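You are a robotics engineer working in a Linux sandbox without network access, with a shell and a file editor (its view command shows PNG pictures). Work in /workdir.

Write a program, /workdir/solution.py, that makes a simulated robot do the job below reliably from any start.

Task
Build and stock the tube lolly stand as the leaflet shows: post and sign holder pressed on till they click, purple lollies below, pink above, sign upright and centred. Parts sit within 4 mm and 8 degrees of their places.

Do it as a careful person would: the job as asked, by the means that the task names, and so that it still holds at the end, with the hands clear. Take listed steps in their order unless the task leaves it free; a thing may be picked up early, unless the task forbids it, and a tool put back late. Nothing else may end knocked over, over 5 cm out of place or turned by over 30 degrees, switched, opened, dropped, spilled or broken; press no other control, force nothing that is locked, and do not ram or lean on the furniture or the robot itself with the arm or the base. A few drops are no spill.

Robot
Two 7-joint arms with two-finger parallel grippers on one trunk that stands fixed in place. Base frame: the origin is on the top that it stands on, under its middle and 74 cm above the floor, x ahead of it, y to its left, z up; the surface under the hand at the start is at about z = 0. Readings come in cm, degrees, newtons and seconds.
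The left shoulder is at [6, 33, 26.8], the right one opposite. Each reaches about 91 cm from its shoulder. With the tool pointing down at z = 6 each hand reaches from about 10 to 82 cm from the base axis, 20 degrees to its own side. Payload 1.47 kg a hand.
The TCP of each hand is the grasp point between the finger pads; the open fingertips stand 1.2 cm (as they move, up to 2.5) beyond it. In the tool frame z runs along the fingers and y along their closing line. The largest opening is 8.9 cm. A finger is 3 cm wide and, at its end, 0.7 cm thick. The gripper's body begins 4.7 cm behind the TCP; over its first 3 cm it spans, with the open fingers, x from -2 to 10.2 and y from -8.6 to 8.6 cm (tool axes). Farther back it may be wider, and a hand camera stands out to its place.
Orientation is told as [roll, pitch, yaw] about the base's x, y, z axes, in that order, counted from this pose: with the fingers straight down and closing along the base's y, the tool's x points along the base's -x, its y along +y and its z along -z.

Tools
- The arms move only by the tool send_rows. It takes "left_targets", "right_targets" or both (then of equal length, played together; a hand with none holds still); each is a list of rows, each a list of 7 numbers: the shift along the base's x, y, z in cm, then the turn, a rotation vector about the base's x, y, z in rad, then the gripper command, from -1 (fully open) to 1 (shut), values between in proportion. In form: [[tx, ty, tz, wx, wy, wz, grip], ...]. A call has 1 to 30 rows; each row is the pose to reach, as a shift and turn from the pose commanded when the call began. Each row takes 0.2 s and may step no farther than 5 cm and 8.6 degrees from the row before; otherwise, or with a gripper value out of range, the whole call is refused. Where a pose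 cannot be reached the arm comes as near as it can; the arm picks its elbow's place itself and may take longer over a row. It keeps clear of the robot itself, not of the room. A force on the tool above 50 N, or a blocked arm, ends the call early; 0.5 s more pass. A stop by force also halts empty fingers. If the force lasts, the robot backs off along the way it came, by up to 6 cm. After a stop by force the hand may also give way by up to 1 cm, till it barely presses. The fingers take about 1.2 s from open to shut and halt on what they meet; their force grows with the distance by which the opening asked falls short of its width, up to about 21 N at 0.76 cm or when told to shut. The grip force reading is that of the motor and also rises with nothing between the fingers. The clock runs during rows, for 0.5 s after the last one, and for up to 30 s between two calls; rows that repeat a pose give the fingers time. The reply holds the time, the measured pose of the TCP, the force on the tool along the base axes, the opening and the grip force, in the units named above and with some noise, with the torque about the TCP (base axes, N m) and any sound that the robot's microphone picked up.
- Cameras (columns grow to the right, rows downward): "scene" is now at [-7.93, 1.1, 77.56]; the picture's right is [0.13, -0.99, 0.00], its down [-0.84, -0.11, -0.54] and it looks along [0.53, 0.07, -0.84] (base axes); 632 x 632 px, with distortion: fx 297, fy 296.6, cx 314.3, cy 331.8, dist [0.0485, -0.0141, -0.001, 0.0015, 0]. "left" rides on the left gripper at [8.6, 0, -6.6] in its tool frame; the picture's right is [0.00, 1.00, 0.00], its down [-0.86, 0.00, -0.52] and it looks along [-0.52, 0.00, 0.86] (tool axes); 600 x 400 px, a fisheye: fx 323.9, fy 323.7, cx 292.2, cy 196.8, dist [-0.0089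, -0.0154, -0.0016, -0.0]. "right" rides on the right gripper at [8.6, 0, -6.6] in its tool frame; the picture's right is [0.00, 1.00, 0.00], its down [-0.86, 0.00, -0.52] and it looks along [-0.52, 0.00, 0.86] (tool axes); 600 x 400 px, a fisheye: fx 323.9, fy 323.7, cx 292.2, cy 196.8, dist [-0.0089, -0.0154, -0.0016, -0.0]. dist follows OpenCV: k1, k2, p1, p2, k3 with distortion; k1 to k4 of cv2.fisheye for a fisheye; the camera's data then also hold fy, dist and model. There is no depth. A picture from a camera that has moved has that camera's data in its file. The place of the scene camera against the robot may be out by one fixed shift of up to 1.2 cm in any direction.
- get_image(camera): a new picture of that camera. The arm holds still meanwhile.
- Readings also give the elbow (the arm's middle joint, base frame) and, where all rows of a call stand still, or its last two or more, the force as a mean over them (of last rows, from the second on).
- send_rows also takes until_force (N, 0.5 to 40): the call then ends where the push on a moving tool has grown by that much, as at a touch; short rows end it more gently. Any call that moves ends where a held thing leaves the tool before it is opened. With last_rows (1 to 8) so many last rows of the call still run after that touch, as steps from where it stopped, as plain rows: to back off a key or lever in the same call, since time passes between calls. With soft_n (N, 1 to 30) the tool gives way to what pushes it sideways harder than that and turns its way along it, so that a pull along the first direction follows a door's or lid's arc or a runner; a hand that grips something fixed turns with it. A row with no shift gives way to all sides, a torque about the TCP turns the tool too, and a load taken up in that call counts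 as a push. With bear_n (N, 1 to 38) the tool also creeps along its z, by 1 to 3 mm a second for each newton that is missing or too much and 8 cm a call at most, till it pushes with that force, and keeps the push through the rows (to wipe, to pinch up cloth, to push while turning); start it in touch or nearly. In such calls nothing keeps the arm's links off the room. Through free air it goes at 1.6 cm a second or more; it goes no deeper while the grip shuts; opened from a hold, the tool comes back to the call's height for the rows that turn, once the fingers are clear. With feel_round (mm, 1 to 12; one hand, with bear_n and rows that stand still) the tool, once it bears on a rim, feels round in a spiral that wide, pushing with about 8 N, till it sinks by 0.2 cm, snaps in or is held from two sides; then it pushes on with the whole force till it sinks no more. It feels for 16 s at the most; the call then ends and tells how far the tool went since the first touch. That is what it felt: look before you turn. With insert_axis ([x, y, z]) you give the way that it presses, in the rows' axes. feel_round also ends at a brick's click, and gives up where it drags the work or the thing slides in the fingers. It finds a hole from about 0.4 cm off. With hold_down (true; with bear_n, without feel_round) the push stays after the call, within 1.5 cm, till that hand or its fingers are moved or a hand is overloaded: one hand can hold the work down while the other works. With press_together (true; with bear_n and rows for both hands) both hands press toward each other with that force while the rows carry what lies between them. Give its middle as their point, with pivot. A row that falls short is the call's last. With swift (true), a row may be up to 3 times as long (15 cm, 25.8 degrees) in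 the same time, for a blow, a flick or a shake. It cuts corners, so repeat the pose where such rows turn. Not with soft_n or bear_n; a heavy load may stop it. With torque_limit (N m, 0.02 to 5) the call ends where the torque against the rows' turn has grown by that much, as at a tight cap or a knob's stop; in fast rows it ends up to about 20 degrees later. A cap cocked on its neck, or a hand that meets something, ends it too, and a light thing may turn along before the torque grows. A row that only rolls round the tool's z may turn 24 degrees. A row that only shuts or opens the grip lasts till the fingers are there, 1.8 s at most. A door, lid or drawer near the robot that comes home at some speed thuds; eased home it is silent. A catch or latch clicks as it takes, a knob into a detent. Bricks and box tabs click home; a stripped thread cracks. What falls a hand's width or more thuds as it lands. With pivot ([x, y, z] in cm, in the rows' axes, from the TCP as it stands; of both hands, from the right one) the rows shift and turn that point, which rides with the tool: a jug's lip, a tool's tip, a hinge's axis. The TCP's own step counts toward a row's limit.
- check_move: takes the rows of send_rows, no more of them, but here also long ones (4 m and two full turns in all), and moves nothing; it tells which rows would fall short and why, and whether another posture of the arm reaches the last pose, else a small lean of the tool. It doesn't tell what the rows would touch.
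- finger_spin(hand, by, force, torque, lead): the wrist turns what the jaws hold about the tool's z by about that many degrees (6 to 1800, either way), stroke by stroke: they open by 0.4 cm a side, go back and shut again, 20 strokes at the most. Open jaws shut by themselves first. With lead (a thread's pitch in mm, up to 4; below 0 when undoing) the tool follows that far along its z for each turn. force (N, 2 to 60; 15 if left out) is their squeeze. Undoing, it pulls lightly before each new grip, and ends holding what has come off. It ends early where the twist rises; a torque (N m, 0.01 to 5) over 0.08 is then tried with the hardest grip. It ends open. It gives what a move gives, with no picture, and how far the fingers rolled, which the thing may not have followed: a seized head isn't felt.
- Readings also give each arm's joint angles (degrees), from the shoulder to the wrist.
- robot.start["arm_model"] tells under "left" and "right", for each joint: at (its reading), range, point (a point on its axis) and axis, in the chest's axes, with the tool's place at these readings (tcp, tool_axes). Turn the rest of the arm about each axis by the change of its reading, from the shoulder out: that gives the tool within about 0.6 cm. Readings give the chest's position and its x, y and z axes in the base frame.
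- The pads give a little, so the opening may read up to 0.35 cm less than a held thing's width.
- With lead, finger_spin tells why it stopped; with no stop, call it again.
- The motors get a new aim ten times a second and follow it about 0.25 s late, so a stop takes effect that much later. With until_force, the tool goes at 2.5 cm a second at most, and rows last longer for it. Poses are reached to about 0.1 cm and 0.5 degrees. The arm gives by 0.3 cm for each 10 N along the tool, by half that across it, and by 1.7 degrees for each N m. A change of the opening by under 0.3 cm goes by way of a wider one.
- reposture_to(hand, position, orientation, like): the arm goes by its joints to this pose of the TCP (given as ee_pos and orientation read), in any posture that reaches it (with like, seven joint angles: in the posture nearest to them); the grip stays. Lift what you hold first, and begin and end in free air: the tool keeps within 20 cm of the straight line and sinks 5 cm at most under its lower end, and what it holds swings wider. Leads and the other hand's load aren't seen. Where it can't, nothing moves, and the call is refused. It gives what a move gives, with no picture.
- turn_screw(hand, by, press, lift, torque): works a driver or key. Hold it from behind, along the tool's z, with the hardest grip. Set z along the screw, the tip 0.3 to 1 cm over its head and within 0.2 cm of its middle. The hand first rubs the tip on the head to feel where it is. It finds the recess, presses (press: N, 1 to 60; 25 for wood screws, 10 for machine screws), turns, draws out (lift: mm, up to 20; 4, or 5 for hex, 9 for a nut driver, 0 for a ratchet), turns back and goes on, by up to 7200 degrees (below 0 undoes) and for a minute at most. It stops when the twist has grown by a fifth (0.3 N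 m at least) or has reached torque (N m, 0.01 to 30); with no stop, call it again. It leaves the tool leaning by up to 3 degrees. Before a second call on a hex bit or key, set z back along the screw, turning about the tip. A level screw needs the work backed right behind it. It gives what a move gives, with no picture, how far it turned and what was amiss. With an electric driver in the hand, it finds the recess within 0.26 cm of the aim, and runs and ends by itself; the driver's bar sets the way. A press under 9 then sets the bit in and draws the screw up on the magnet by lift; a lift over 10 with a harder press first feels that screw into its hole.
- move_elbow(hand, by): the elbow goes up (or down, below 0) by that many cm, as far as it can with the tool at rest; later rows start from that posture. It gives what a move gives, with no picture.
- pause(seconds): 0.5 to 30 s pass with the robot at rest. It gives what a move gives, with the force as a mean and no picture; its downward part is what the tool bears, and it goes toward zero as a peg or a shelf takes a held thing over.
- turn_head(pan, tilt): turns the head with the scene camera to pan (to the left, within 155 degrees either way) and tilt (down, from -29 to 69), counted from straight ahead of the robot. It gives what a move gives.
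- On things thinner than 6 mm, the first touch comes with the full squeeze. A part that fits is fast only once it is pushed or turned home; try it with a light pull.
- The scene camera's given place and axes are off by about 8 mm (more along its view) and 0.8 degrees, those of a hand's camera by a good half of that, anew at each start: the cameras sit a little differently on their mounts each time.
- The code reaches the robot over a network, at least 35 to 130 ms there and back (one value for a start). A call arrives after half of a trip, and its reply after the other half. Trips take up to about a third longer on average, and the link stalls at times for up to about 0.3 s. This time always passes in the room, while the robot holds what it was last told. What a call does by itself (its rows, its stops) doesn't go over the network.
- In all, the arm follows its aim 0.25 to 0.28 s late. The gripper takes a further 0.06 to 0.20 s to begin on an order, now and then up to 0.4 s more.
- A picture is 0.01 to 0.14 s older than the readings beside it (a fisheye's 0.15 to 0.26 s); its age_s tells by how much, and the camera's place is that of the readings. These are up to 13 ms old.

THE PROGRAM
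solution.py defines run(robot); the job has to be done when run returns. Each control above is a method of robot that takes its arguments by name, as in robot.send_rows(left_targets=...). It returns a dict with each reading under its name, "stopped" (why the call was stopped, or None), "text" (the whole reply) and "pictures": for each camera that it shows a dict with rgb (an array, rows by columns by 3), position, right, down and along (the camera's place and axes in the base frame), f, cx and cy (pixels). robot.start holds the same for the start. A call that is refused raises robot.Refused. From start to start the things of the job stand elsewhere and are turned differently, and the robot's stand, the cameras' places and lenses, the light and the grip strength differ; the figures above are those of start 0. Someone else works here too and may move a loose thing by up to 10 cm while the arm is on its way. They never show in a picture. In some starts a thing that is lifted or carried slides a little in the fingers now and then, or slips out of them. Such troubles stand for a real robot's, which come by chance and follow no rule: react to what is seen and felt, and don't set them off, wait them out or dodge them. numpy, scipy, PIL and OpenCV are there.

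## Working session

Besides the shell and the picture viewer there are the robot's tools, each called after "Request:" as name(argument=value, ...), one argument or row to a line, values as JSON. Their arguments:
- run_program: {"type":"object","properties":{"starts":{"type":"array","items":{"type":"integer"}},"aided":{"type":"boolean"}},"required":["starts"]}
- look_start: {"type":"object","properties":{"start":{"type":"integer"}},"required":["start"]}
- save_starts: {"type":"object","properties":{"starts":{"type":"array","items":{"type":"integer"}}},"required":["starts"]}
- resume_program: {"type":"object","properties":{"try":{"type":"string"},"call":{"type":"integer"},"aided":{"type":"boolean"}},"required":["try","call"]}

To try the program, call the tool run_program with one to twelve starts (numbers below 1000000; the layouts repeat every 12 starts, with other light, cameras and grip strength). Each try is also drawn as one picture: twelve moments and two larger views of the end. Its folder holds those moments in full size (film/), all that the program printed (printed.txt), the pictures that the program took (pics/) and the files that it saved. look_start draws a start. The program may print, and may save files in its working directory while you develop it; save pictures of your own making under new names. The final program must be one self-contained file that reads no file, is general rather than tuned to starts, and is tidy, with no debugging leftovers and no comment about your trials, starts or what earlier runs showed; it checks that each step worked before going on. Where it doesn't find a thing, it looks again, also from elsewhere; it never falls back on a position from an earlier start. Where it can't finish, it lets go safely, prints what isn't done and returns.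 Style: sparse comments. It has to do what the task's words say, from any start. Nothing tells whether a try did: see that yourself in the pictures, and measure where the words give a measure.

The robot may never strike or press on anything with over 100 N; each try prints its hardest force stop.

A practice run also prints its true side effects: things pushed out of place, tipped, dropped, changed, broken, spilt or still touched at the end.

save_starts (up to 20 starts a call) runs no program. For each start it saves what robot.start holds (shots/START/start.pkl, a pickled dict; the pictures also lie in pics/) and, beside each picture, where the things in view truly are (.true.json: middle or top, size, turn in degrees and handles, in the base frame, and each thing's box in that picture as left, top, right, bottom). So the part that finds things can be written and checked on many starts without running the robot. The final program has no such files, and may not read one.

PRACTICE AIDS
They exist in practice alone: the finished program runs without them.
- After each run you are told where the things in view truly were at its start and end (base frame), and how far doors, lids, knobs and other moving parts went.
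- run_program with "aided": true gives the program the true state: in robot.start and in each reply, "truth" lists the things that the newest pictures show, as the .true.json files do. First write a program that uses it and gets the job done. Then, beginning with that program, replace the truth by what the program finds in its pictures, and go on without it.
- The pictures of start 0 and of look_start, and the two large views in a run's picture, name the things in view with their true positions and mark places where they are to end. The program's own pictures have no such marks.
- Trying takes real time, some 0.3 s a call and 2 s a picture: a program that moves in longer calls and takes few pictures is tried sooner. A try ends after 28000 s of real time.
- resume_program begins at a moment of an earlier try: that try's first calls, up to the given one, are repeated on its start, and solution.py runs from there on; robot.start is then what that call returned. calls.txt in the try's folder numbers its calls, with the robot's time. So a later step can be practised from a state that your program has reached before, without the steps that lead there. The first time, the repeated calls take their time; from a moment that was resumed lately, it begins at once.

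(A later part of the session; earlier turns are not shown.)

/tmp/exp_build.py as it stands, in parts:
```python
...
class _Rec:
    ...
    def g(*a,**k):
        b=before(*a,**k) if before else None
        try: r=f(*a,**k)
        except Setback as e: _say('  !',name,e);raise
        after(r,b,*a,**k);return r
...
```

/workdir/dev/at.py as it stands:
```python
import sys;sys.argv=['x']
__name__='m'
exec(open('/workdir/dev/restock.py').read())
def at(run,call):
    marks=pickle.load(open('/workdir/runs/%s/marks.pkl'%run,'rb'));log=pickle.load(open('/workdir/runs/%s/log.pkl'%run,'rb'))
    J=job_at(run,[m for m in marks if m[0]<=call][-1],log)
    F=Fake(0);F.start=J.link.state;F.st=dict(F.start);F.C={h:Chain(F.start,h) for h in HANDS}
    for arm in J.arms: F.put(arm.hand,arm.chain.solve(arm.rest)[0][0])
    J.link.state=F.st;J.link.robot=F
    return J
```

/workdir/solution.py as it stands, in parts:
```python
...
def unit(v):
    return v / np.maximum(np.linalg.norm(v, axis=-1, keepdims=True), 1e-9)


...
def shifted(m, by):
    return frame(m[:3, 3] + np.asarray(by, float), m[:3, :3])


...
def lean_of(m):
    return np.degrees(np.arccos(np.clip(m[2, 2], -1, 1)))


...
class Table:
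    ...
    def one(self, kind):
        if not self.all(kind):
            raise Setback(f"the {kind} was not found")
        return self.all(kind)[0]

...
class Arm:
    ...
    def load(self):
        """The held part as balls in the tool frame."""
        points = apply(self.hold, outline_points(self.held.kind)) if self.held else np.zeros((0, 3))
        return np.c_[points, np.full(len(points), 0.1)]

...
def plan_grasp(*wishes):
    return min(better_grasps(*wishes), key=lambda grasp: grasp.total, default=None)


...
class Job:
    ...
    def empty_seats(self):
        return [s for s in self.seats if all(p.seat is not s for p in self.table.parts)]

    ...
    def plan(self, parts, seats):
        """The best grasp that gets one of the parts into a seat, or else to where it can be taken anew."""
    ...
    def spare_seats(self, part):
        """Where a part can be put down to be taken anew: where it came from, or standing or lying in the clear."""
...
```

View /workdir/runs/065_start179/film.png

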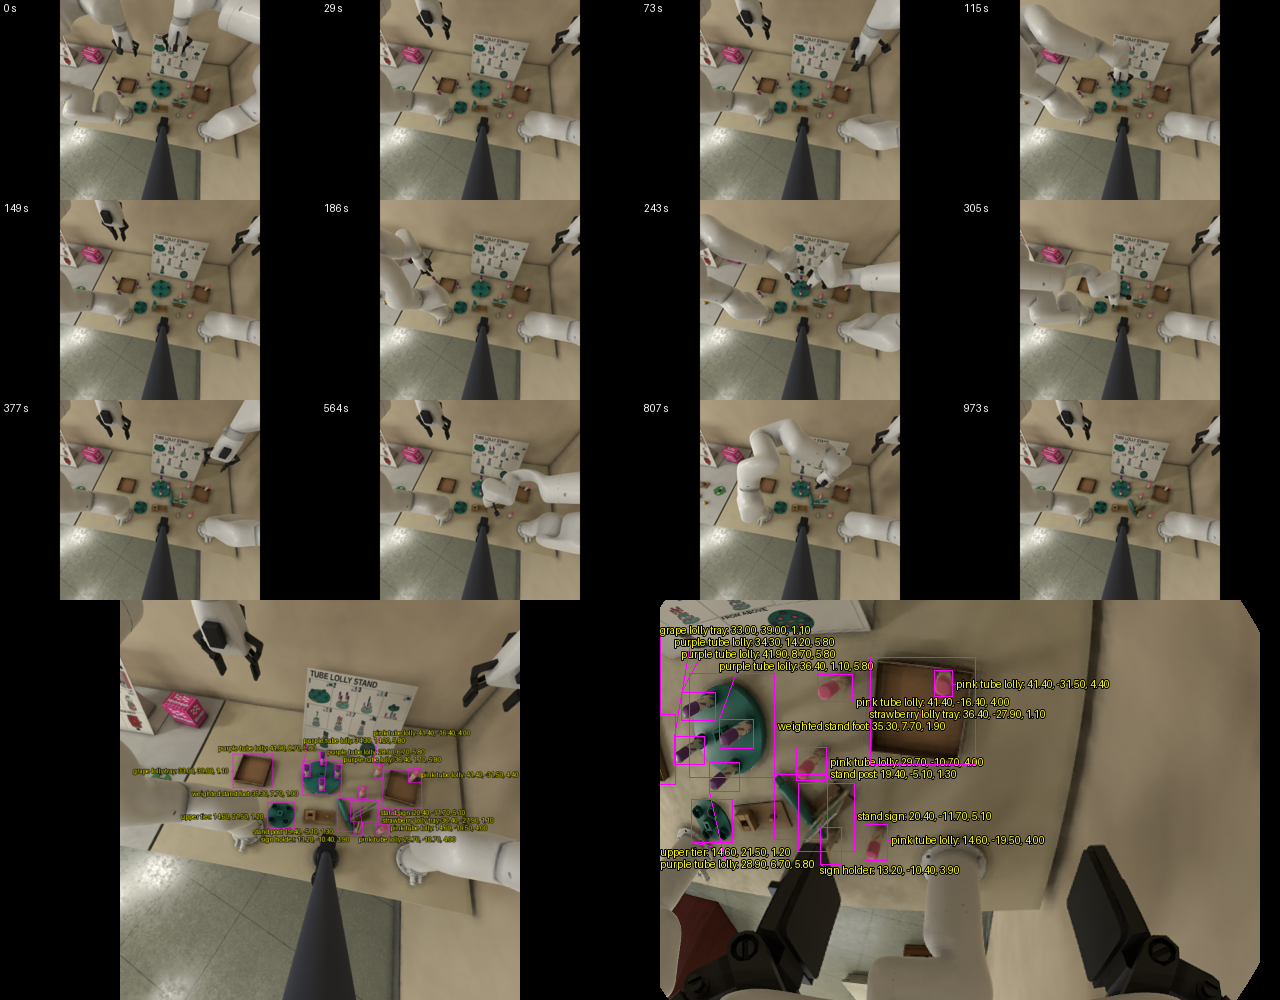

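```bash
cd /workdir; cat > /tmp/an179.py <<'E'
exec(open('/workdir/dev/at.py').read())
import time
for run,call in (('065_start179',208),('065_start177',None)):
    if call is None:
        marks=pickle.load(open('/workdir/runs/%s/marks.pkl'%run,'rb'));print([m[0] for m in marks]);continue
    J=at(run,call)
    post=J.table.one('post');seats=[s for s in J.empty_seats() if s.kind=='post']
    print([(p.kind,np.round(p.middle,1).tolist()) for p in J.table.parts])
    here=post.pose;ax=unit(here[:3,2]*(1,1,0));print('axis',ax)
    for lee in (0.25,0.02):
        for a in J.arms:a.leeway=lee
        for L in (-9,-6,-3,0,3,6,9):
            post.pose=shifted(here,ax*L);t=time.time()
            g0=plan_grasp(J.arms,post,[post.pose]);sp=J.spare_seats(post);g=J.plan([post],seats)
            print(lee,L,np.round(post.middle,1),'same',g0 and (g0.arm.hand,round(g0.total,1),g0.width),'spare',len(sp),[round(lean_of(s.pose)) for s in sp][:5],'plan',g and (g.arm.hand,round(g.total,1),g.width),round(time.time()-t),flush=True)
E
(python3 /tmp/an179.py > /tmp/an179.txt 2>&1 &); cmp solution.py keep/v3.py && echo clean
```

```text
clean
```

Request:
run_program(
  starts=[181,182,183,184,185,186,187,188,189,190,191,192],
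)

```text
start 181: the program ran to its end; ended at 899 s after 428 calls; force stops 0; side effects: none; picture: runs/066_start181/film.png
truly, at the start (base frame, cm): weighted stand foot middle [35.8, 6.4, 1.9], turned -90.0 degrees; upper tier middle [34.1, 23.3, 1.2], turned -98.0 degrees; stand sign middle [29.3, -8.8, 5.1], turned -123.0 degrees; purple tube lolly middle [19.4, 18.9, 4.0], turned 9.0 degrees; purple tube lolly middle [38.9, 50.4, 4.0], turned 110.0 degrees; purple tube lolly middle [13.8, 43.5, 4.0], turned 22.0 degrees; purple tube lolly middle [6.8, 12.1, 4.0], turned 19.0 degrees; pink tube lolly middle [48.2, -19.1, 4.0], turned -57.0 degrees; pink tube lolly middle [35.5, -33.9, 4.4], turned 132.0 degrees; pink tube lolly middle [29.3, -22.8, 4.4], turned -167.0 degrees; pink tube lolly middle [26.5, -16.5, 4.0], turned -11.0 degrees; stand post middle [20.3, 10.2, 8.2], turned -83.0 degrees; sign holder middle [23.6, -4.0, 0.8], turned 176.0 degrees; sign rest middle [29.3, -8.9, 1.0], turned -123.0 degrees; leaflet middle [57.8, 14.1, 13.3], turned -91.0 degrees; strawberry lolly tray middle [33.6, -29.0, 1.1], turned -102.0 degrees
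truly, at the end (base frame, cm): weighted stand foot middle [35.8, 6.4, 1.9], turned -90.0 degrees; upper tier middle [35.8, 6.4, 13.8], turned 90.0 degrees; stand sign middle [35.8, 6.4, 25.8], turned -90.0 degrees; purple tube lolly middle [35.8, -0.1, 5.8], turned -7.0 degrees; purple tube lolly middle [35.9, 13.0, 5.8], turned 19.0 degrees; purple tube lolly middle [42.3, 6.4, 5.8], turned -98.0 degrees; purple tube lolly middle [29.2, 6.5, 5.8], turned 18.0 degrees; pink tube lolly middle [32.9, 3.6, 17.0], turned -40.0 degrees; pink tube lolly middle [38.7, 3.6, 17.0], turned -80.0 degrees; pink tube lolly middle [32.9, 9.4, 17.0], turned 14.0 degrees; pink tube lolly middle [38.7, 9.3, 17.0], turned -71.0 degrees; stand post middle [35.8, 6.4, 9.4], turned -91.0 degrees; sign holder middle [35.8, 6.4, 19.0], turned -90.0 degrees; strawberry lolly tray middle [33.6, -29.0, 1.1], turned -102.0 degrees; leaflet middle [57.8, 14.1, 13.3], turned -91.0 degrees; grape lolly tray middle [33.0, 39.0, 1.1], turned -90.0 degrees
The stand is built and stocked.

start 182: the program ran to its end; ended at 876 s after 441 calls; force stops 0; side effects: none; picture: runs/066_start182/film.png
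truly, at the start (base frame, cm): weighted stand foot middle [35.1, 10.8, 1.9], turned -93.0 degrees; upper tier middle [24.6, 28.4, 1.2], turned -79.0 degrees; stand sign middle [22.2, -6.0, 5.1], turned -91.0 degrees; purple tube lolly middle [39.0, 24.0, 4.0], turned -86.0 degrees; purple tube lolly middle [12.8, 24.4, 4.0], turned -122.0 degrees; purple tube lolly middle [52.7, 31.3, 4.0], turned 41.0 degrees; purple tube lolly middle [44.7, 54.0, 4.0], turned 117.0 degrees; pink tube lolly middle [14.5, 0.4, 4.0], turned -29.0 degrees; pink tube lolly middle [15.5, -13.9, 4.0], turned 21.0 degrees; pink tube lolly middle [39.2, -9.5, 4.0], turned -131.0 degrees; pink tube lolly middle [23.5, -16.8, 4.0], turned -7.0 degrees; stand post middle [18.5, 15.8, 8.2], turned -94.0 degrees; sign holder middle [31.0, -3.1, 3.9], turned 98.0 degrees; leaflet middle [56.4, 4.4, 13.3], turned -90.0 degrees; grape lolly tray middle [33.0, 44.0, 1.1], turned -90.0 degrees; strawberry lolly tray middle [36.6, -17.4, 1.1], turned -104.0 degrees
truly, at the end (base frame, cm): weighted stand foot middle [35.1, 10.8, 1.9], turned -93.0 degrees; upper tier middle [35.1, 10.8, 13.8], turned 88.0 degrees; stand sign middle [35.1, 10.8, 25.8], turned -92.0 degrees; purple tube lolly middle [35.4, 17.4, 5.8], turned -89.0 degrees; purple tube lolly middle [41.7, 10.4, 5.8], turned 145.0 degrees; purple tube lolly middle [34.8, 4.1, 5.8], turned -52.0 degrees; purple tube lolly middle [28.6, 11.1, 5.8], turned 39.0 degrees; pink tube lolly middle [32.4, 13.8, 17.0], turned -76.0 degrees; pink tube lolly middle [38.1, 13.6, 17.0], turned -131.0 degrees; pink tube lolly middle [32.1, 8.1, 17.0], turned -133.0 degrees; pink tube lolly middle [37.9, 7.7, 17.0], turned 35.0 degrees; stand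 post middle [35.1, 10.8, 9.4], turned -93.0 degrees; sign holder middle [35.1, 10.8, 19.0], turned 87.0 degrees; grape lolly tray middle [33.0, 44.0, 1.1], turned -90.0 degrees; strawberry lolly tray middle [36.6, -17.4, 1.1], turned -104.0 degrees
The stand is built and stocked.

start 183: the program ran to its end; ended at 976 s after 479 calls; force stops 0; side effects: none; picture: runs/066_start183/film.png
truly, at the start (base frame, cm): weighted stand foot middle [36.8, 5.2, 1.9], turned -97.0 degrees; upper tier middle [17.5, 23.2, 1.2], turned 96.0 degrees; stand sign middle [16.3, -14.7, 5.1], turned -63.0 degrees; purple tube lolly middle [54.4, 40.1, 4.0], turned -158.0 degrees; purple tube lolly middle [15.2, 13.3, 4.0], turned 74.0 degrees; purple tube lolly middle [31.8, 32.2, 4.4], turned -62.0 degrees; purple tube lolly middle [33.9, 19.6, 4.0], turned 64.0 degrees; pink tube lolly middle [50.0, -23.4, 4.0], turned 96.0 degrees; pink tube lolly middle [45.5, -28.9, 4.0], turned -65.0 degrees; pink tube lolly middle [37.4, -10.2, 4.0], turned 164.0 degrees; pink tube lolly middle [33.7, -16.1, 4.0], turned -132.0 degrees; stand post middle [21.8, 6.5, 8.2], turned -91.0 degrees; sign holder middle [14.3, -4.8, 3.9], turned 36.0 degrees; grape lolly tray middle [37.3, 30.8, 1.1], turned -89.0 degrees; leaflet middle [59.2, 3.5, 13.3], turned -94.0 degrees; parts block middle [21.8, 3.0, 1.3], turned -91.0 degrees
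truly, at the end (base frame, cm): weighted stand foot middle [36.8, 5.2, 1.9], turned -97.0 degrees; upper tier middle [36.8, 5.2, 13.8], turned -97.0 degrees; stand sign middle [36.9, 5.2, 25.8], turned -97.0 degrees; purple tube lolly middle [36.1, -1.4, 5.8], turned 91.0 degrees; purple tube lolly middle [30.3, 6.0, 5.8], turned 22.0 degrees; purple tube lolly middle [43.5, 4.4, 5.8], turned -99.0 degrees; purple tube lolly middle [37.7, 11.7, 5.8], turned 117.0 degrees; pink tube lolly middle [34.3, 8.5, 17.0], turned -30.0 degrees; pink tube lolly middle [39.3, 2.0, 17.0], turned 47.0 degrees; pink tube lolly middle [40.1, 7.8, 17.0], turned -144.0 degrees; pink tube lolly middle [33.6, 2.7, 17.0], turned -153.0 degrees; stand post middle [36.8, 5.2, 9.4], turned -97.0 degrees; sign holder middle [36.9, 5.2, 19.0], turned 83.0 degrees; grape lolly tray middle [37.3, 30.8, 1.1], turned -89.0 degrees; strawberry lolly tray middle [33.0, -30.0, 1.1], turned -90.0 degrees
Setback: the fingers met something on their way to the tier part.
The stand is built and stocked.

start 184: the program ran to its end; ended at 817 s after 414 calls; force stops 0; side effects: none; picture: runs/066_start184/film.png
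truly, at the start (base frame, cm): weighted stand foot middle [34.1, 5.9, 1.9], turned -92.0 degrees; upper tier middle [17.0, 18.2, 1.2], turned 78.0 degrees; stand sign middle [24.7, -12.5, 5.1], turned -104.0 degrees; purple tube lolly middle [30.1, 20.1, 4.0], turned -30.0 degrees; purple tube lolly middle [42.7, 18.6, 4.0], turned 75.0 degrees; purple tube lolly middle [22.9, 31.2, 4.0], turned 60.0 degrees; purple tube lolly middle [46.5, 34.2, 4.4], turned 64.0 degrees; pink tube lolly middle [37.9, -9.8, 4.0], turned 22.0 degrees; pink tube lolly middle [17.8, -15.4, 4.0], turned -168.0 degrees; pink tube lolly middle [39.5, -16.0, 4.0], turned -118.0 degrees; stand post middle [17.0, 4.8, 8.2], turned -99.0 degrees; sign holder middle [47.1, -14.0, 3.9], turned -41.0 degrees; leaflet middle [61.6, -7.7, 13.3], turned -90.0 degrees; grape lolly tray middle [41.8, 32.3, 1.1], turned -84.0 degrees; sign rest middle [24.7, -12.5, 1.0], turned -104.0 degrees; strawberry lolly tray middle [33.0, -30.0, 1.1], turned -90.0 degrees
truly, at the end (base frame, cm): weighted stand foot middle [34.1, 5.9, 1.9], turned -92.0 degrees; upper tier middle [34.1, 6.0, 13.8], turned 88.0 degrees; stand sign middle [34.2, 6.0, 25.8], turned -91.0 degrees; purple tube lolly middle [34.3, 12.5, 5.8], turned -32.0 degrees; purple tube lolly middle [33.9, -0.7, 5.8], turned 43.0 degrees; purple tube lolly middle [40.8, 5.7, 5.8], turned 29.0 degrees; purple tube lolly middle [27.5, 6.1, 5.8], turned 17.0 degrees; pink tube lolly middle [36.8, 2.9, 17.0], turned 123.0 degrees; pink tube lolly middle [37.1, 8.8, 17.0], turned -124.0 degrees; pink tube lolly middle [31.3, 9.0, 17.0], turned -45.0 degrees; pink tube lolly middle [31.1, 3.2, 17.0], turned 165.0 degrees; stand post middle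 [34.1, 5.9, 9.4], turned -92.0 degrees; sign holder middle [34.1, 5.9, 19.0], turned -91.0 degrees; grape lolly tray middle [41.8, 32.3, 1.1], turned -84.0 degrees; strawberry lolly tray middle [33.0, -30.0, 1.1], turned -90.0 degrees
The stand is built and stocked.

start 185: the program ran to its end; ended at 1101 s after 559 calls; force stops 0; side effects: none; picture: runs/066_start185/film.png
truly, at the start (base frame, cm): weighted stand foot middle [37.4, 5.3, 1.9], turned -82.0 degrees; upper tier middle [25.0, 24.3, 1.2], turned -92.0 degrees; stand sign middle [21.2, -15.0, 5.1], turned -91.0 degrees; purple tube lolly middle [46.1, 28.6, 4.0], turned 133.0 degrees; purple tube lolly middle [42.2, 22.3, 4.0], turned -62.0 degrees; purple tube lolly middle [34.3, 21.3, 4.0], turned 108.0 degrees; pink tube lolly middle [40.1, -9.1, 4.0], turned -176.0 degrees; pink tube lolly middle [34.5, -7.7, 4.0], turned 3.0 degrees; pink tube lolly middle [23.3, -3.9, 4.0], turned 44.0 degrees; pink tube lolly middle [25.2, -35.9, 4.0], turned -159.0 degrees; stand post middle [17.8, 10.2, 8.2], turned -77.0 degrees; grape lolly tray middle [33.0, 39.0, 1.1], turned -90.0 degrees; leaflet middle [59.7, 9.2, 13.3], turned -91.0 degrees; strawberry lolly tray middle [33.0, -25.0, 1.1], turned -90.0 degrees; sign rest middle [21.2, -15.0, 1.0], turned -91.0 degrees; parts block middle [18.6, 6.8, 1.3], turned -77.0 degrees
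truly, at the end (base frame, cm): weighted stand foot middle [37.4, 5.3, 1.9], turned -82.0 degrees; upper tier middle [37.5, 5.3, 13.8], turned -83.0 degrees; stand sign middle [37.5, 5.4, 25.8], turned -82.0 degrees; purple tube lolly middle [30.9, 4.4, 5.8], turned 36.0 degrees; purple tube lolly middle [44.0, 6.3, 5.8], turned 19.0 degrees; purple tube lolly middle [38.4, -1.1, 5.8], turned -155.0 degrees; purple tube lolly middle [36.5, 11.8, 5.8], turned 86.0 degrees; pink tube lolly middle [40.7, 2.8, 17.0], turned -172.0 degrees; pink tube lolly middle [40.0, 8.5, 17.0], turned 175.0 degrees; pink tube lolly middle [34.9, 2.1, 17.0], turned -8.0 degrees; pink tube lolly middle [34.2, 7.9, 17.0], turned 14.0 degrees; stand post middle [37.4, 5.3, 9.4], turned -82.0 degrees; sign holder middle [37.5, 5.3, 19.0], turned 98.0 degrees; grape lolly tray middle [33.0, 39.0, 1.1], turned -90.0 degrees; strawberry lolly tray middle [33.0, -25.0, 1.1], turned -90.0 degrees; leaflet middle [59.7, 9.2, 13.3], turned -91.0 degrees
Setback: the purple slipped out of the fingers.
Setback: the purple part does not show in its place.
The stand is built and stocked.

start 186: the program ran to its end; ended at 910 s after 453 calls; force stops 0; side effects: none; picture: runs/066_start186/film.png
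truly, at the start (base frame, cm): weighted stand foot middle [35.7, 1.4, 1.9], turned 94.0 degrees; upper tier middle [35.9, 19.0, 1.2], turned -86.0 degrees; stand sign middle [19.8, -8.0, 5.1], turned -85.0 degrees; purple tube lolly middle [25.0, 27.0, 4.0], turned 69.0 degrees; purple tube lolly middle [13.2, 25.9, 4.0], turned -121.0 degrees; purple tube lolly middle [45.0, 31.3, 4.0], turned 2.0 degrees; purple tube lolly middle [20.5, 42.7, 4.0], turned 96.0 degrees; pink tube lolly middle [22.9, -19.1, 4.0], turned -123.0 degrees; pink tube lolly middle [44.1, -14.5, 4.0], turned -27.0 degrees; pink tube lolly middle [49.3, -31.6, 4.0], turned 40.0 degrees; pink tube lolly middle [10.8, -2.9, 4.0], turned -123.0 degrees; stand post middle [18.9, 9.7, 8.2], turned -71.0 degrees; sign holder middle [23.2, 17.9, 3.9], turned -82.0 degrees; leaflet middle [58.5, 3.2, 13.3], turned -92.0 degrees; sign rest middle [19.8, -8.0, 1.0], turned -85.0 degrees; strawberry lolly tray middle [33.0, -25.0, 1.1], turned -90.0 degrees
truly, at the end (base frame, cm): weighted stand foot middle [35.7, 1.4, 1.9], turned 94.0 degrees; upper tier middle [35.7, 1.4, 13.8], turned 93.0 degrees; stand sign middle [35.7, 1.4, 25.8], turned -86.0 degrees; purple tube lolly middle [29.2, 1.0, 5.8], turned 13.0 degrees; purple tube lolly middle [36.1, -5.2, 5.8], turned -162.0 degrees; purple tube lolly middle [35.3, 8.0, 5.8], turned -39.0 degrees; purple tube lolly middle [42.3, 1.8, 5.8], turned 8.0 degrees; pink tube lolly middle [38.5, 4.5, 17.0], turned -72.0 degrees; pink tube lolly middle [38.8, -1.4, 17.0], turned -116.0 degrees; pink tube lolly middle [33.0, -1.6, 17.0], turned 72.0 degrees; pink tube lolly middle [32.7, 4.1, 17.0], turned 32.0 degrees; stand post middle [35.7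, 1.4, 9.4], turned -86.0 degrees; sign holder middle [35.7, 1.4, 19.0], turned -86.0 degrees; grape lolly tray middle [33.0, 39.0, 1.1], turned -90.0 degrees; strawberry lolly tray middle [33.0, -25.0, 1.1], turned -90.0 degrees
The stand is built and stocked.

start 187: the program ran to its end; ended at 777 s after 399 calls; force stops 0; side effects: none; picture: runs/066_start187/film.png
truly, at the start (base frame, cm): weighted stand foot middle [39.5, 4.4, 1.9], turned -3.0 degrees; upper tier middle [38.0, 22.4, 1.2], turned 177.0 degrees; stand sign middle [13.3, 2.7, 5.1], turned -98.0 degrees; purple tube lolly middle [39.2, 38.0, 4.4], turned 35.0 degrees; purple tube lolly middle [51.6, 37.8, 4.0], turned 59.0 degrees; purple tube lolly middle [9.9, 25.6, 4.0], turned -162.0 degrees; purple tube lolly middle [32.0, 54.0, 4.0], turned -80.0 degrees; pink tube lolly middle [20.8, -11.9, 4.0], turned 109.0 degrees; pink tube lolly middle [27.2, 1.0, 4.0], turned 80.0 degrees; pink tube lolly middle [14.9, -13.5, 4.0], turned -56.0 degrees; pink tube lolly middle [27.4, -12.5, 4.0], turned -94.0 degrees; stand post middle [16.8, 20.1, 8.2], turned -60.0 degrees; sign holder middle [24.3, 8.5, 1.7], turned -58.0 degrees; grape lolly tray middle [35.8, 39.4, 1.1], turned -91.0 degrees; leaflet middle [61.0, 4.2, 13.3], turned -90.0 degrees; strawberry lolly tray middle [33.0, -25.0, 1.1], turned -90.0 degrees
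truly, at the end (base frame, cm): weighted stand foot middle [39.5, 4.4, 1.9], turned -3.0 degrees; upper tier middle [39.5, 4.4, 13.8], turned 176.0 degrees; stand sign middle [39.5, 4.4, 25.8], turned -3.0 degrees; purple tube lolly middle [32.9, 4.7, 5.8], turned 53.0 degrees; purple tube lolly middle [39.2, -2.2, 5.8], turned -34.0 degrees; purple tube lolly middle [46.1, 4.1, 5.8], turned -30.0 degrees; purple tube lolly middle [39.8, 11.0, 5.8], turned -128.0 degrees; pink tube lolly middle [42.2, 1.3, 17.0], turned 30.0 degrees; pink tube lolly middle [36.8, 7.5, 17.0], turned 150.0 degrees; pink tube lolly middle [42.6, 7.1, 17.0], turned -104.0 degrees; pink tube lolly middle [36.4, 1.8, 17.0], turned -39.0 degrees; stand post middle [39.5, 4.4, 9.4], turned -3.0 degrees; sign holder middle [39.5, 4.4, 19.0], turned -4.0 degrees; grape lolly tray middle [35.8, 39.4, 1.1], turned -91.0 degrees; strawberry lolly tray middle [33.0, -25.0, 1.1], turned -90.0 degrees
The stand is built and stocked.

start 188: the program ran to its end; ended at 803 s after 405 calls; force stops 0; side effects: none; picture: runs/066_start188/film.png
truly, at the start (base frame, cm): weighted stand foot middle [39.3, -5.7, 1.9], turned -86.0 degrees; upper tier middle [13.4, 19.2, 1.2], turned -12.0 degrees; stand sign middle [11.6, -14.1, 5.1], turned -86.0 degrees; purple tube lolly middle [42.3, 7.1, 4.0], turned 139.0 degrees; purple tube lolly middle [51.9, 38.3, 4.0], turned 41.0 degrees; purple tube lolly middle [44.1, 14.4, 4.0], turned 100.0 degrees; purple tube lolly middle [37.1, 7.5, 4.0], turned -16.0 degrees; pink tube lolly middle [24.9, -11.7, 4.0], turned -74.0 degrees; pink tube lolly middle [32.8, -22.7, 4.0], turned -56.0 degrees; pink tube lolly middle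 [37.1, -51.0, 4.0], turned -114.0 degrees; pink tube lolly middle [21.8, -38.3, 4.0], turned -151.0 degrees; stand post middle [20.1, 6.1, 8.2], turned -129.0 degrees; sign holder middle [22.5, -17.7, 3.9], turned -73.0 degrees; strawberry lolly tray middle [33.0, -35.0, 1.1], turned -90.0 degrees; leaflet middle [61.4, -8.1, 13.3], turned -91.0 degrees; parts block middle [17.9, 3.3, 1.3], turned -129.0 degrees
truly, at the end (base frame, cm): weighted stand foot middle [39.3, -5.7, 1.9], turned -86.0 degrees; upper tier middle [39.3, -5.7, 13.8], turned 95.0 degrees; stand sign middle [39.3, -5.6, 25.8], turned -86.0 degrees; purple tube lolly middle [39.7, -12.3, 5.8], turned 128.0 degrees; purple tube lolly middle [32.7, -6.2, 5.8], turned -60.0 degrees; purple tube lolly middle [38.9, 0.8, 5.8], turned 88.0 degrees; purple tube lolly middle [45.9, -5.3, 5.8], turned -28.0 degrees; pink tube lolly middle [36.1, -3.0, 17.0], turned -174.0 degrees; pink tube lolly middle [36.7, -8.8, 17.0], turned -37.0 degrees; pink tube lolly middle [42.4, -8.3, 17.0], turned -126.0 degrees; pink tube lolly middle [41.9, -2.5, 17.0], turned -100.0 degrees; stand post middle [39.3, -5.7, 9.4], turned -86.0 degrees; sign holder middle [39.3, -5.7, 19.0], turned -87.0 degrees; strawberry lolly tray middle [33.0, -35.0, 1.1], turned -90.0 degrees; grape lolly tray middle [33.0, 29.0, 1.1], turned -90.0 degrees; leaflet middle [61.4, -8.1, 13.3], turned -91.0 degrees
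The stand is built and stocked.

start 189: the program ran to its end; ended at 802 s after 427 calls; force stops 0; side effects: none; picture: runs/066_start189/film.png
truly, at the start (base frame, cm): weighted stand foot middle [33.6, 3.1, 1.9], turned -90.0 degrees; upper tier middle [15.6, 17.6, 1.2], turned -59.0 degrees; stand sign middle [16.0, -13.9, 5.1], turned -76.0 degrees; purple tube lolly middle [28.3, 44.9, 4.0], turned 146.0 degrees; purple tube lolly middle [16.4, 36.4, 4.0], turned -135.0 degrees; purple tube lolly middle [8.1, 43.8, 4.0], turned 160.0 degrees; purple tube lolly middle [27.0, 22.1, 4.0], turned -43.0 degrees; pink tube lolly middle [20.1, -4.1, 4.0], turned -31.0 degrees; pink tube lolly middle [24.1, -17.3, 4.0], turned 42.0 degrees; pink tube lolly middle [4.7, -15.8, 4.0], turned -3.0 degrees; pink tube lolly middle [29.2, -33.9, 4.4], turned 150.0 degrees; stand post middle [13.0, 4.2, 8.2], turned -90.0 degrees; sign holder middle [29.4, -15.8, 3.9], turned 163.0 degrees; leaflet middle [55.6, -1.6, 13.3], turned -89.0 degrees; grape lolly tray middle [28.0, 34.0, 1.1], turned -90.0 degrees; sign rest middle [16.0, -13.9, 1.0], turned -76.0 degrees
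truly, at the end (base frame, cm): weighted stand foot middle [33.6, 3.0, 1.9], turned -90.0 degrees; upper tier middle [33.6, 3.0, 13.8], turned -91.0 degrees; stand sign middle [33.8, 3.1, 25.8], turned -90.0 degrees; purple tube lolly middle [33.7, 9.6, 5.8], turned 26.0 degrees; purple tube lolly middle [40.3, 3.0, 5.8], turned 135.0 degrees; purple tube lolly middle [33.7, -3.6, 5.8], turned 86.0 degrees; purple tube lolly middle [27.0, 3.0, 5.8], turned -72.0 degrees; pink tube lolly middle [30.7, 0.2, 17.0], turned -92.0 degrees; pink tube lolly middle [36.5, 0.1, 17.0], turned -20.0 degrees; pink tube lolly middle [36.6, 5.8, 17.0], turned 11.0 degrees; pink tube lolly middle [30.8, 6.0, 17.0], turned -46.0 degrees; stand post middle [33.6, 3.0, 9.4], turned -90.0 degrees; sign holder middle [33.6, 3.1, 19.0], turned -90.0 degrees; strawberry lolly tray middle [34.5, -34.0, 1.1], turned -120.0 degrees; grape lolly tray middle [28.0, 34.0, 1.1], turned -90.0 degrees
The stand is built and stocked.

start 190: the program ran to its end; ended at 808 s after 412 calls; force stops 0; side effects: none; picture: runs/066_start190/film.png
truly, at the start (base frame, cm): weighted stand foot middle [40.5, 1.0, 1.9], turned 0.0 degrees; upper tier middle [36.4, 20.7, 1.2], turned -93.0 degrees; stand sign middle [21.9, -12.3, 5.1], turned -84.0 degrees; purple tube lolly middle [20.3, 27.3, 4.0], turned 2.0 degrees; purple tube lolly middle [25.9, 23.5, 4.0], turned -78.0 degrees; purple tube lolly middle [45.8, 37.4, 4.0], turned 176.0 degrees; purple tube lolly middle [22.8, 49.9, 4.0], turned 73.0 degrees; pink tube lolly middle [31.1, -17.7, 4.0], turned 175.0 degrees; pink tube lolly middle [44.0, -13.2, 4.0], turned 102.0 degrees; pink tube lolly middle [27.7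, -6.3, 4.0], turned -20.0 degrees; pink tube lolly middle [44.5, -31.1, 4.0], turned -41.0 degrees; stand post middle [22.6, 9.7, 8.2], turned -109.0 degrees; sign holder middle [13.7, 18.4, 3.9], turned -149.0 degrees; leaflet middle [61.4, 5.7, 13.3], turned -90.0 degrees; grape lolly tray middle [33.0, 39.0, 1.1], turned -90.0 degrees; parts block middle [21.5, 6.4, 1.3], turned -109.0 degrees
truly, at the end (base frame, cm): weighted stand foot middle [40.5, 1.0, 1.9], turned 0.0 degrees; upper tier middle [40.5, 1.0, 13.8], turned -180.0 degrees; stand sign middle [40.5, 0.9, 25.8], turned 0.0 degrees; purple tube lolly middle [40.5, -5.5, 5.8], turned -28.0 degrees; purple tube lolly middle [47.1, 1.1, 5.8], turned -123.0 degrees; purple tube lolly middle [33.9, 1.0, 5.8], turned 131.0 degrees; purple tube lolly middle [40.6, 7.6, 5.8], turned -2.0 degrees; pink tube lolly middle [43.4, 4.0, 17.0], turned -155.0 degrees; pink tube lolly middle [43.4, -1.9, 17.0], turned -108.0 degrees; pink tube lolly middle [37.6, 3.8, 17.0], turned 99.0 degrees; pink tube lolly middle [37.6, -1.8, 17.0], turned 19.0 degrees; stand post middle [40.5, 1.0, 9.4], turned 0.0 degrees; sign holder middle [40.5, 1.0, 19.0], turned -180.0 degrees; grape lolly tray middle [33.0, 39.0, 1.1], turned -90.0 degrees; strawberry lolly tray middle [33.9, -25.5, 1.1], turned -86.0 degrees
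The stand is built and stocked.

start 191: the program ran to its end; ended at 762 s after 400 calls; force stops 0; side effects: none; picture: runs/066_start191/film.png
truly, at the start (base frame, cm): weighted stand foot middle [35.3, 7.7, 1.9], turned -81.0 degrees; upper tier middle [14.6, 21.5, 1.2], turned 3.0 degrees; stand sign middle [23.2, -9.7, 5.1], turned -93.0 degrees; purple tube lolly middle [21.5, 40.1, 4.0], turned -33.0 degrees; purple tube lolly middle [34.6, 49.5, 4.0], turned -44.0 degrees; purple tube lolly middle [44.2, 20.9, 4.0], turned -128.0 degrees; purple tube lolly middle [33.1, 27.9, 4.0], turned -94.0 degrees; pink tube lolly middle [41.4, -16.4, 4.0], turned 129.0 degrees; pink tube lolly middle [41.4, -31.5, 4.4], turned -46.0 degrees; pink tube lolly middle [14.6, -19.5, 4.0], turned -55.0 degrees; pink tube lolly middle [29.7, -10.7, 4.0], turned 81.0 degrees; stand post middle [16.2, 9.1, 8.2], turned -84.0 degrees; sign holder middle [13.2, -10.4, 3.9], turned 172.0 degrees; leaflet middle [59.7, -1.0, 13.3], turned -94.0 degrees; grape lolly tray middle [33.0, 39.0, 1.1], turned -90.0 degrees; sign rest middle [23.2, -9.7, 1.0], turned -93.0 degrees
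truly, at the end (base frame, cm): weighted stand foot middle [35.4, 7.7, 1.9], turned -81.0 degrees; upper tier middle [35.3, 7.7, 13.8], turned -82.0 degrees; stand sign middle [35.5, 7.7, 25.8], turned -81.0 degrees; purple tube lolly middle [36.4, 1.2, 5.8], turned -99.0 degrees; purple tube lolly middle [28.9, 6.7, 5.8], turned 175.0 degrees; purple tube lolly middle [41.9, 8.7, 5.8], turned -119.0 degrees; purple tube lolly middle [34.3, 14.2, 5.8], turned -130.0 degrees; pink tube lolly middle [32.9, 4.4, 17.0], turned 137.0 degrees; pink tube lolly middle [32.0, 10.2, 17.0], turned -66.0 degrees; pink tube lolly middle [37.8, 11.0, 17.0], turned 164.0 degrees; pink tube lolly middle [38.7, 5.2, 17.0], turned 59.0 degrees; stand post middle [35.4, 7.7, 9.4], turned -81.0 degrees; sign holder middle [35.4, 7.7, 19.0], turned 99.0 degrees; strawberry lolly tray middle [36.4, -27.9, 1.1], turned -98.0 degrees; grape lolly tray middle [33.0, 39.0, 1.1], turned -90.0 degrees
The stand is built and stocked.

start 192: the program ran to its end; ended at 792 s after 404 calls; force stops 0; side effects: none; picture: runs/066_start192/film.png
truly, at the start (base frame, cm): weighted stand foot middle [36.8, -4.1, 1.9], turned 82.0 degrees; upper tier middle [35.0, 17.2, 1.2], turned 46.0 degrees; stand sign middle [20.5, -8.8, 5.1], turned -68.0 degrees; purple tube lolly middle [30.7, 51.3, 4.0], turned -66.0 degrees; purple tube lolly middle [48.6, 39.6, 4.0], turned -71.0 degrees; purple tube lolly middle [22.3, 19.3, 4.0], turned 115.0 degrees; purple tube lolly middle [46.8, 28.1, 4.0], turned 18.0 degrees; pink tube lolly middle [14.6, -18.0, 4.0], turned 124.0 degrees; pink tube lolly middle [31.0, -16.5, 4.0], turned 3.0 degrees; pink tube lolly middle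 [20.2, -16.9, 4.0], turned 93.0 degrees; pink tube lolly middle [37.7, -36.1, 4.0], turned -101.0 degrees; stand post middle [19.4, 11.4, 8.2], turned -108.0 degrees; sign holder middle [3.4, 17.2, 3.9], turned -92.0 degrees; leaflet middle [59.6, 10.8, 13.3], turned -90.0 degrees; sign rest middle [20.5, -8.8, 1.0], turned -68.0 degrees; grape lolly tray middle [33.0, 39.0, 1.1], turned -90.0 degrees
truly, at the end (base frame, cm): weighted stand foot middle [36.8, -4.2, 1.9], turned 82.0 degrees; upper tier middle [36.8, -4.2, 13.8], turned -99.0 degrees; stand sign middle [36.8, -4.1, 25.8], turned -98.0 degrees; purple tube lolly middle [30.3, -3.3, 5.8], turned -149.0 degrees; purple tube lolly middle [37.8, 2.4, 5.8], turned -125.0 degrees; purple tube lolly middle [35.9, -10.7, 5.8], turned 62.0 degrees; purple tube lolly middle [43.4, -5.1, 5.8], turned 25.0 degrees; pink tube lolly middle [34.4, -0.9, 17.0], turned 70.0 degrees; pink tube lolly middle [39.3, -7.5, 17.0], turned 24.0 degrees; pink tube lolly middle [33.4, -6.6, 17.0], turned 55.0 degrees; pink tube lolly middle [40.1, -1.7, 17.0], turned -80.0 degrees; stand post middle [36.8, -4.2, 9.4], turned -98.0 degrees; sign holder middle [36.8, -4.2, 19.0], turned -98.0 degrees; grape lolly tray middle [33.0, 39.0, 1.1], turned -90.0 degrees; strawberry lolly tray middle [33.0, -25.0, 1.1], turned -90.0 degrees; leaflet middle [59.6, 10.8, 13.3], turned -90.0 degrees
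The stand is built and stocked.
```

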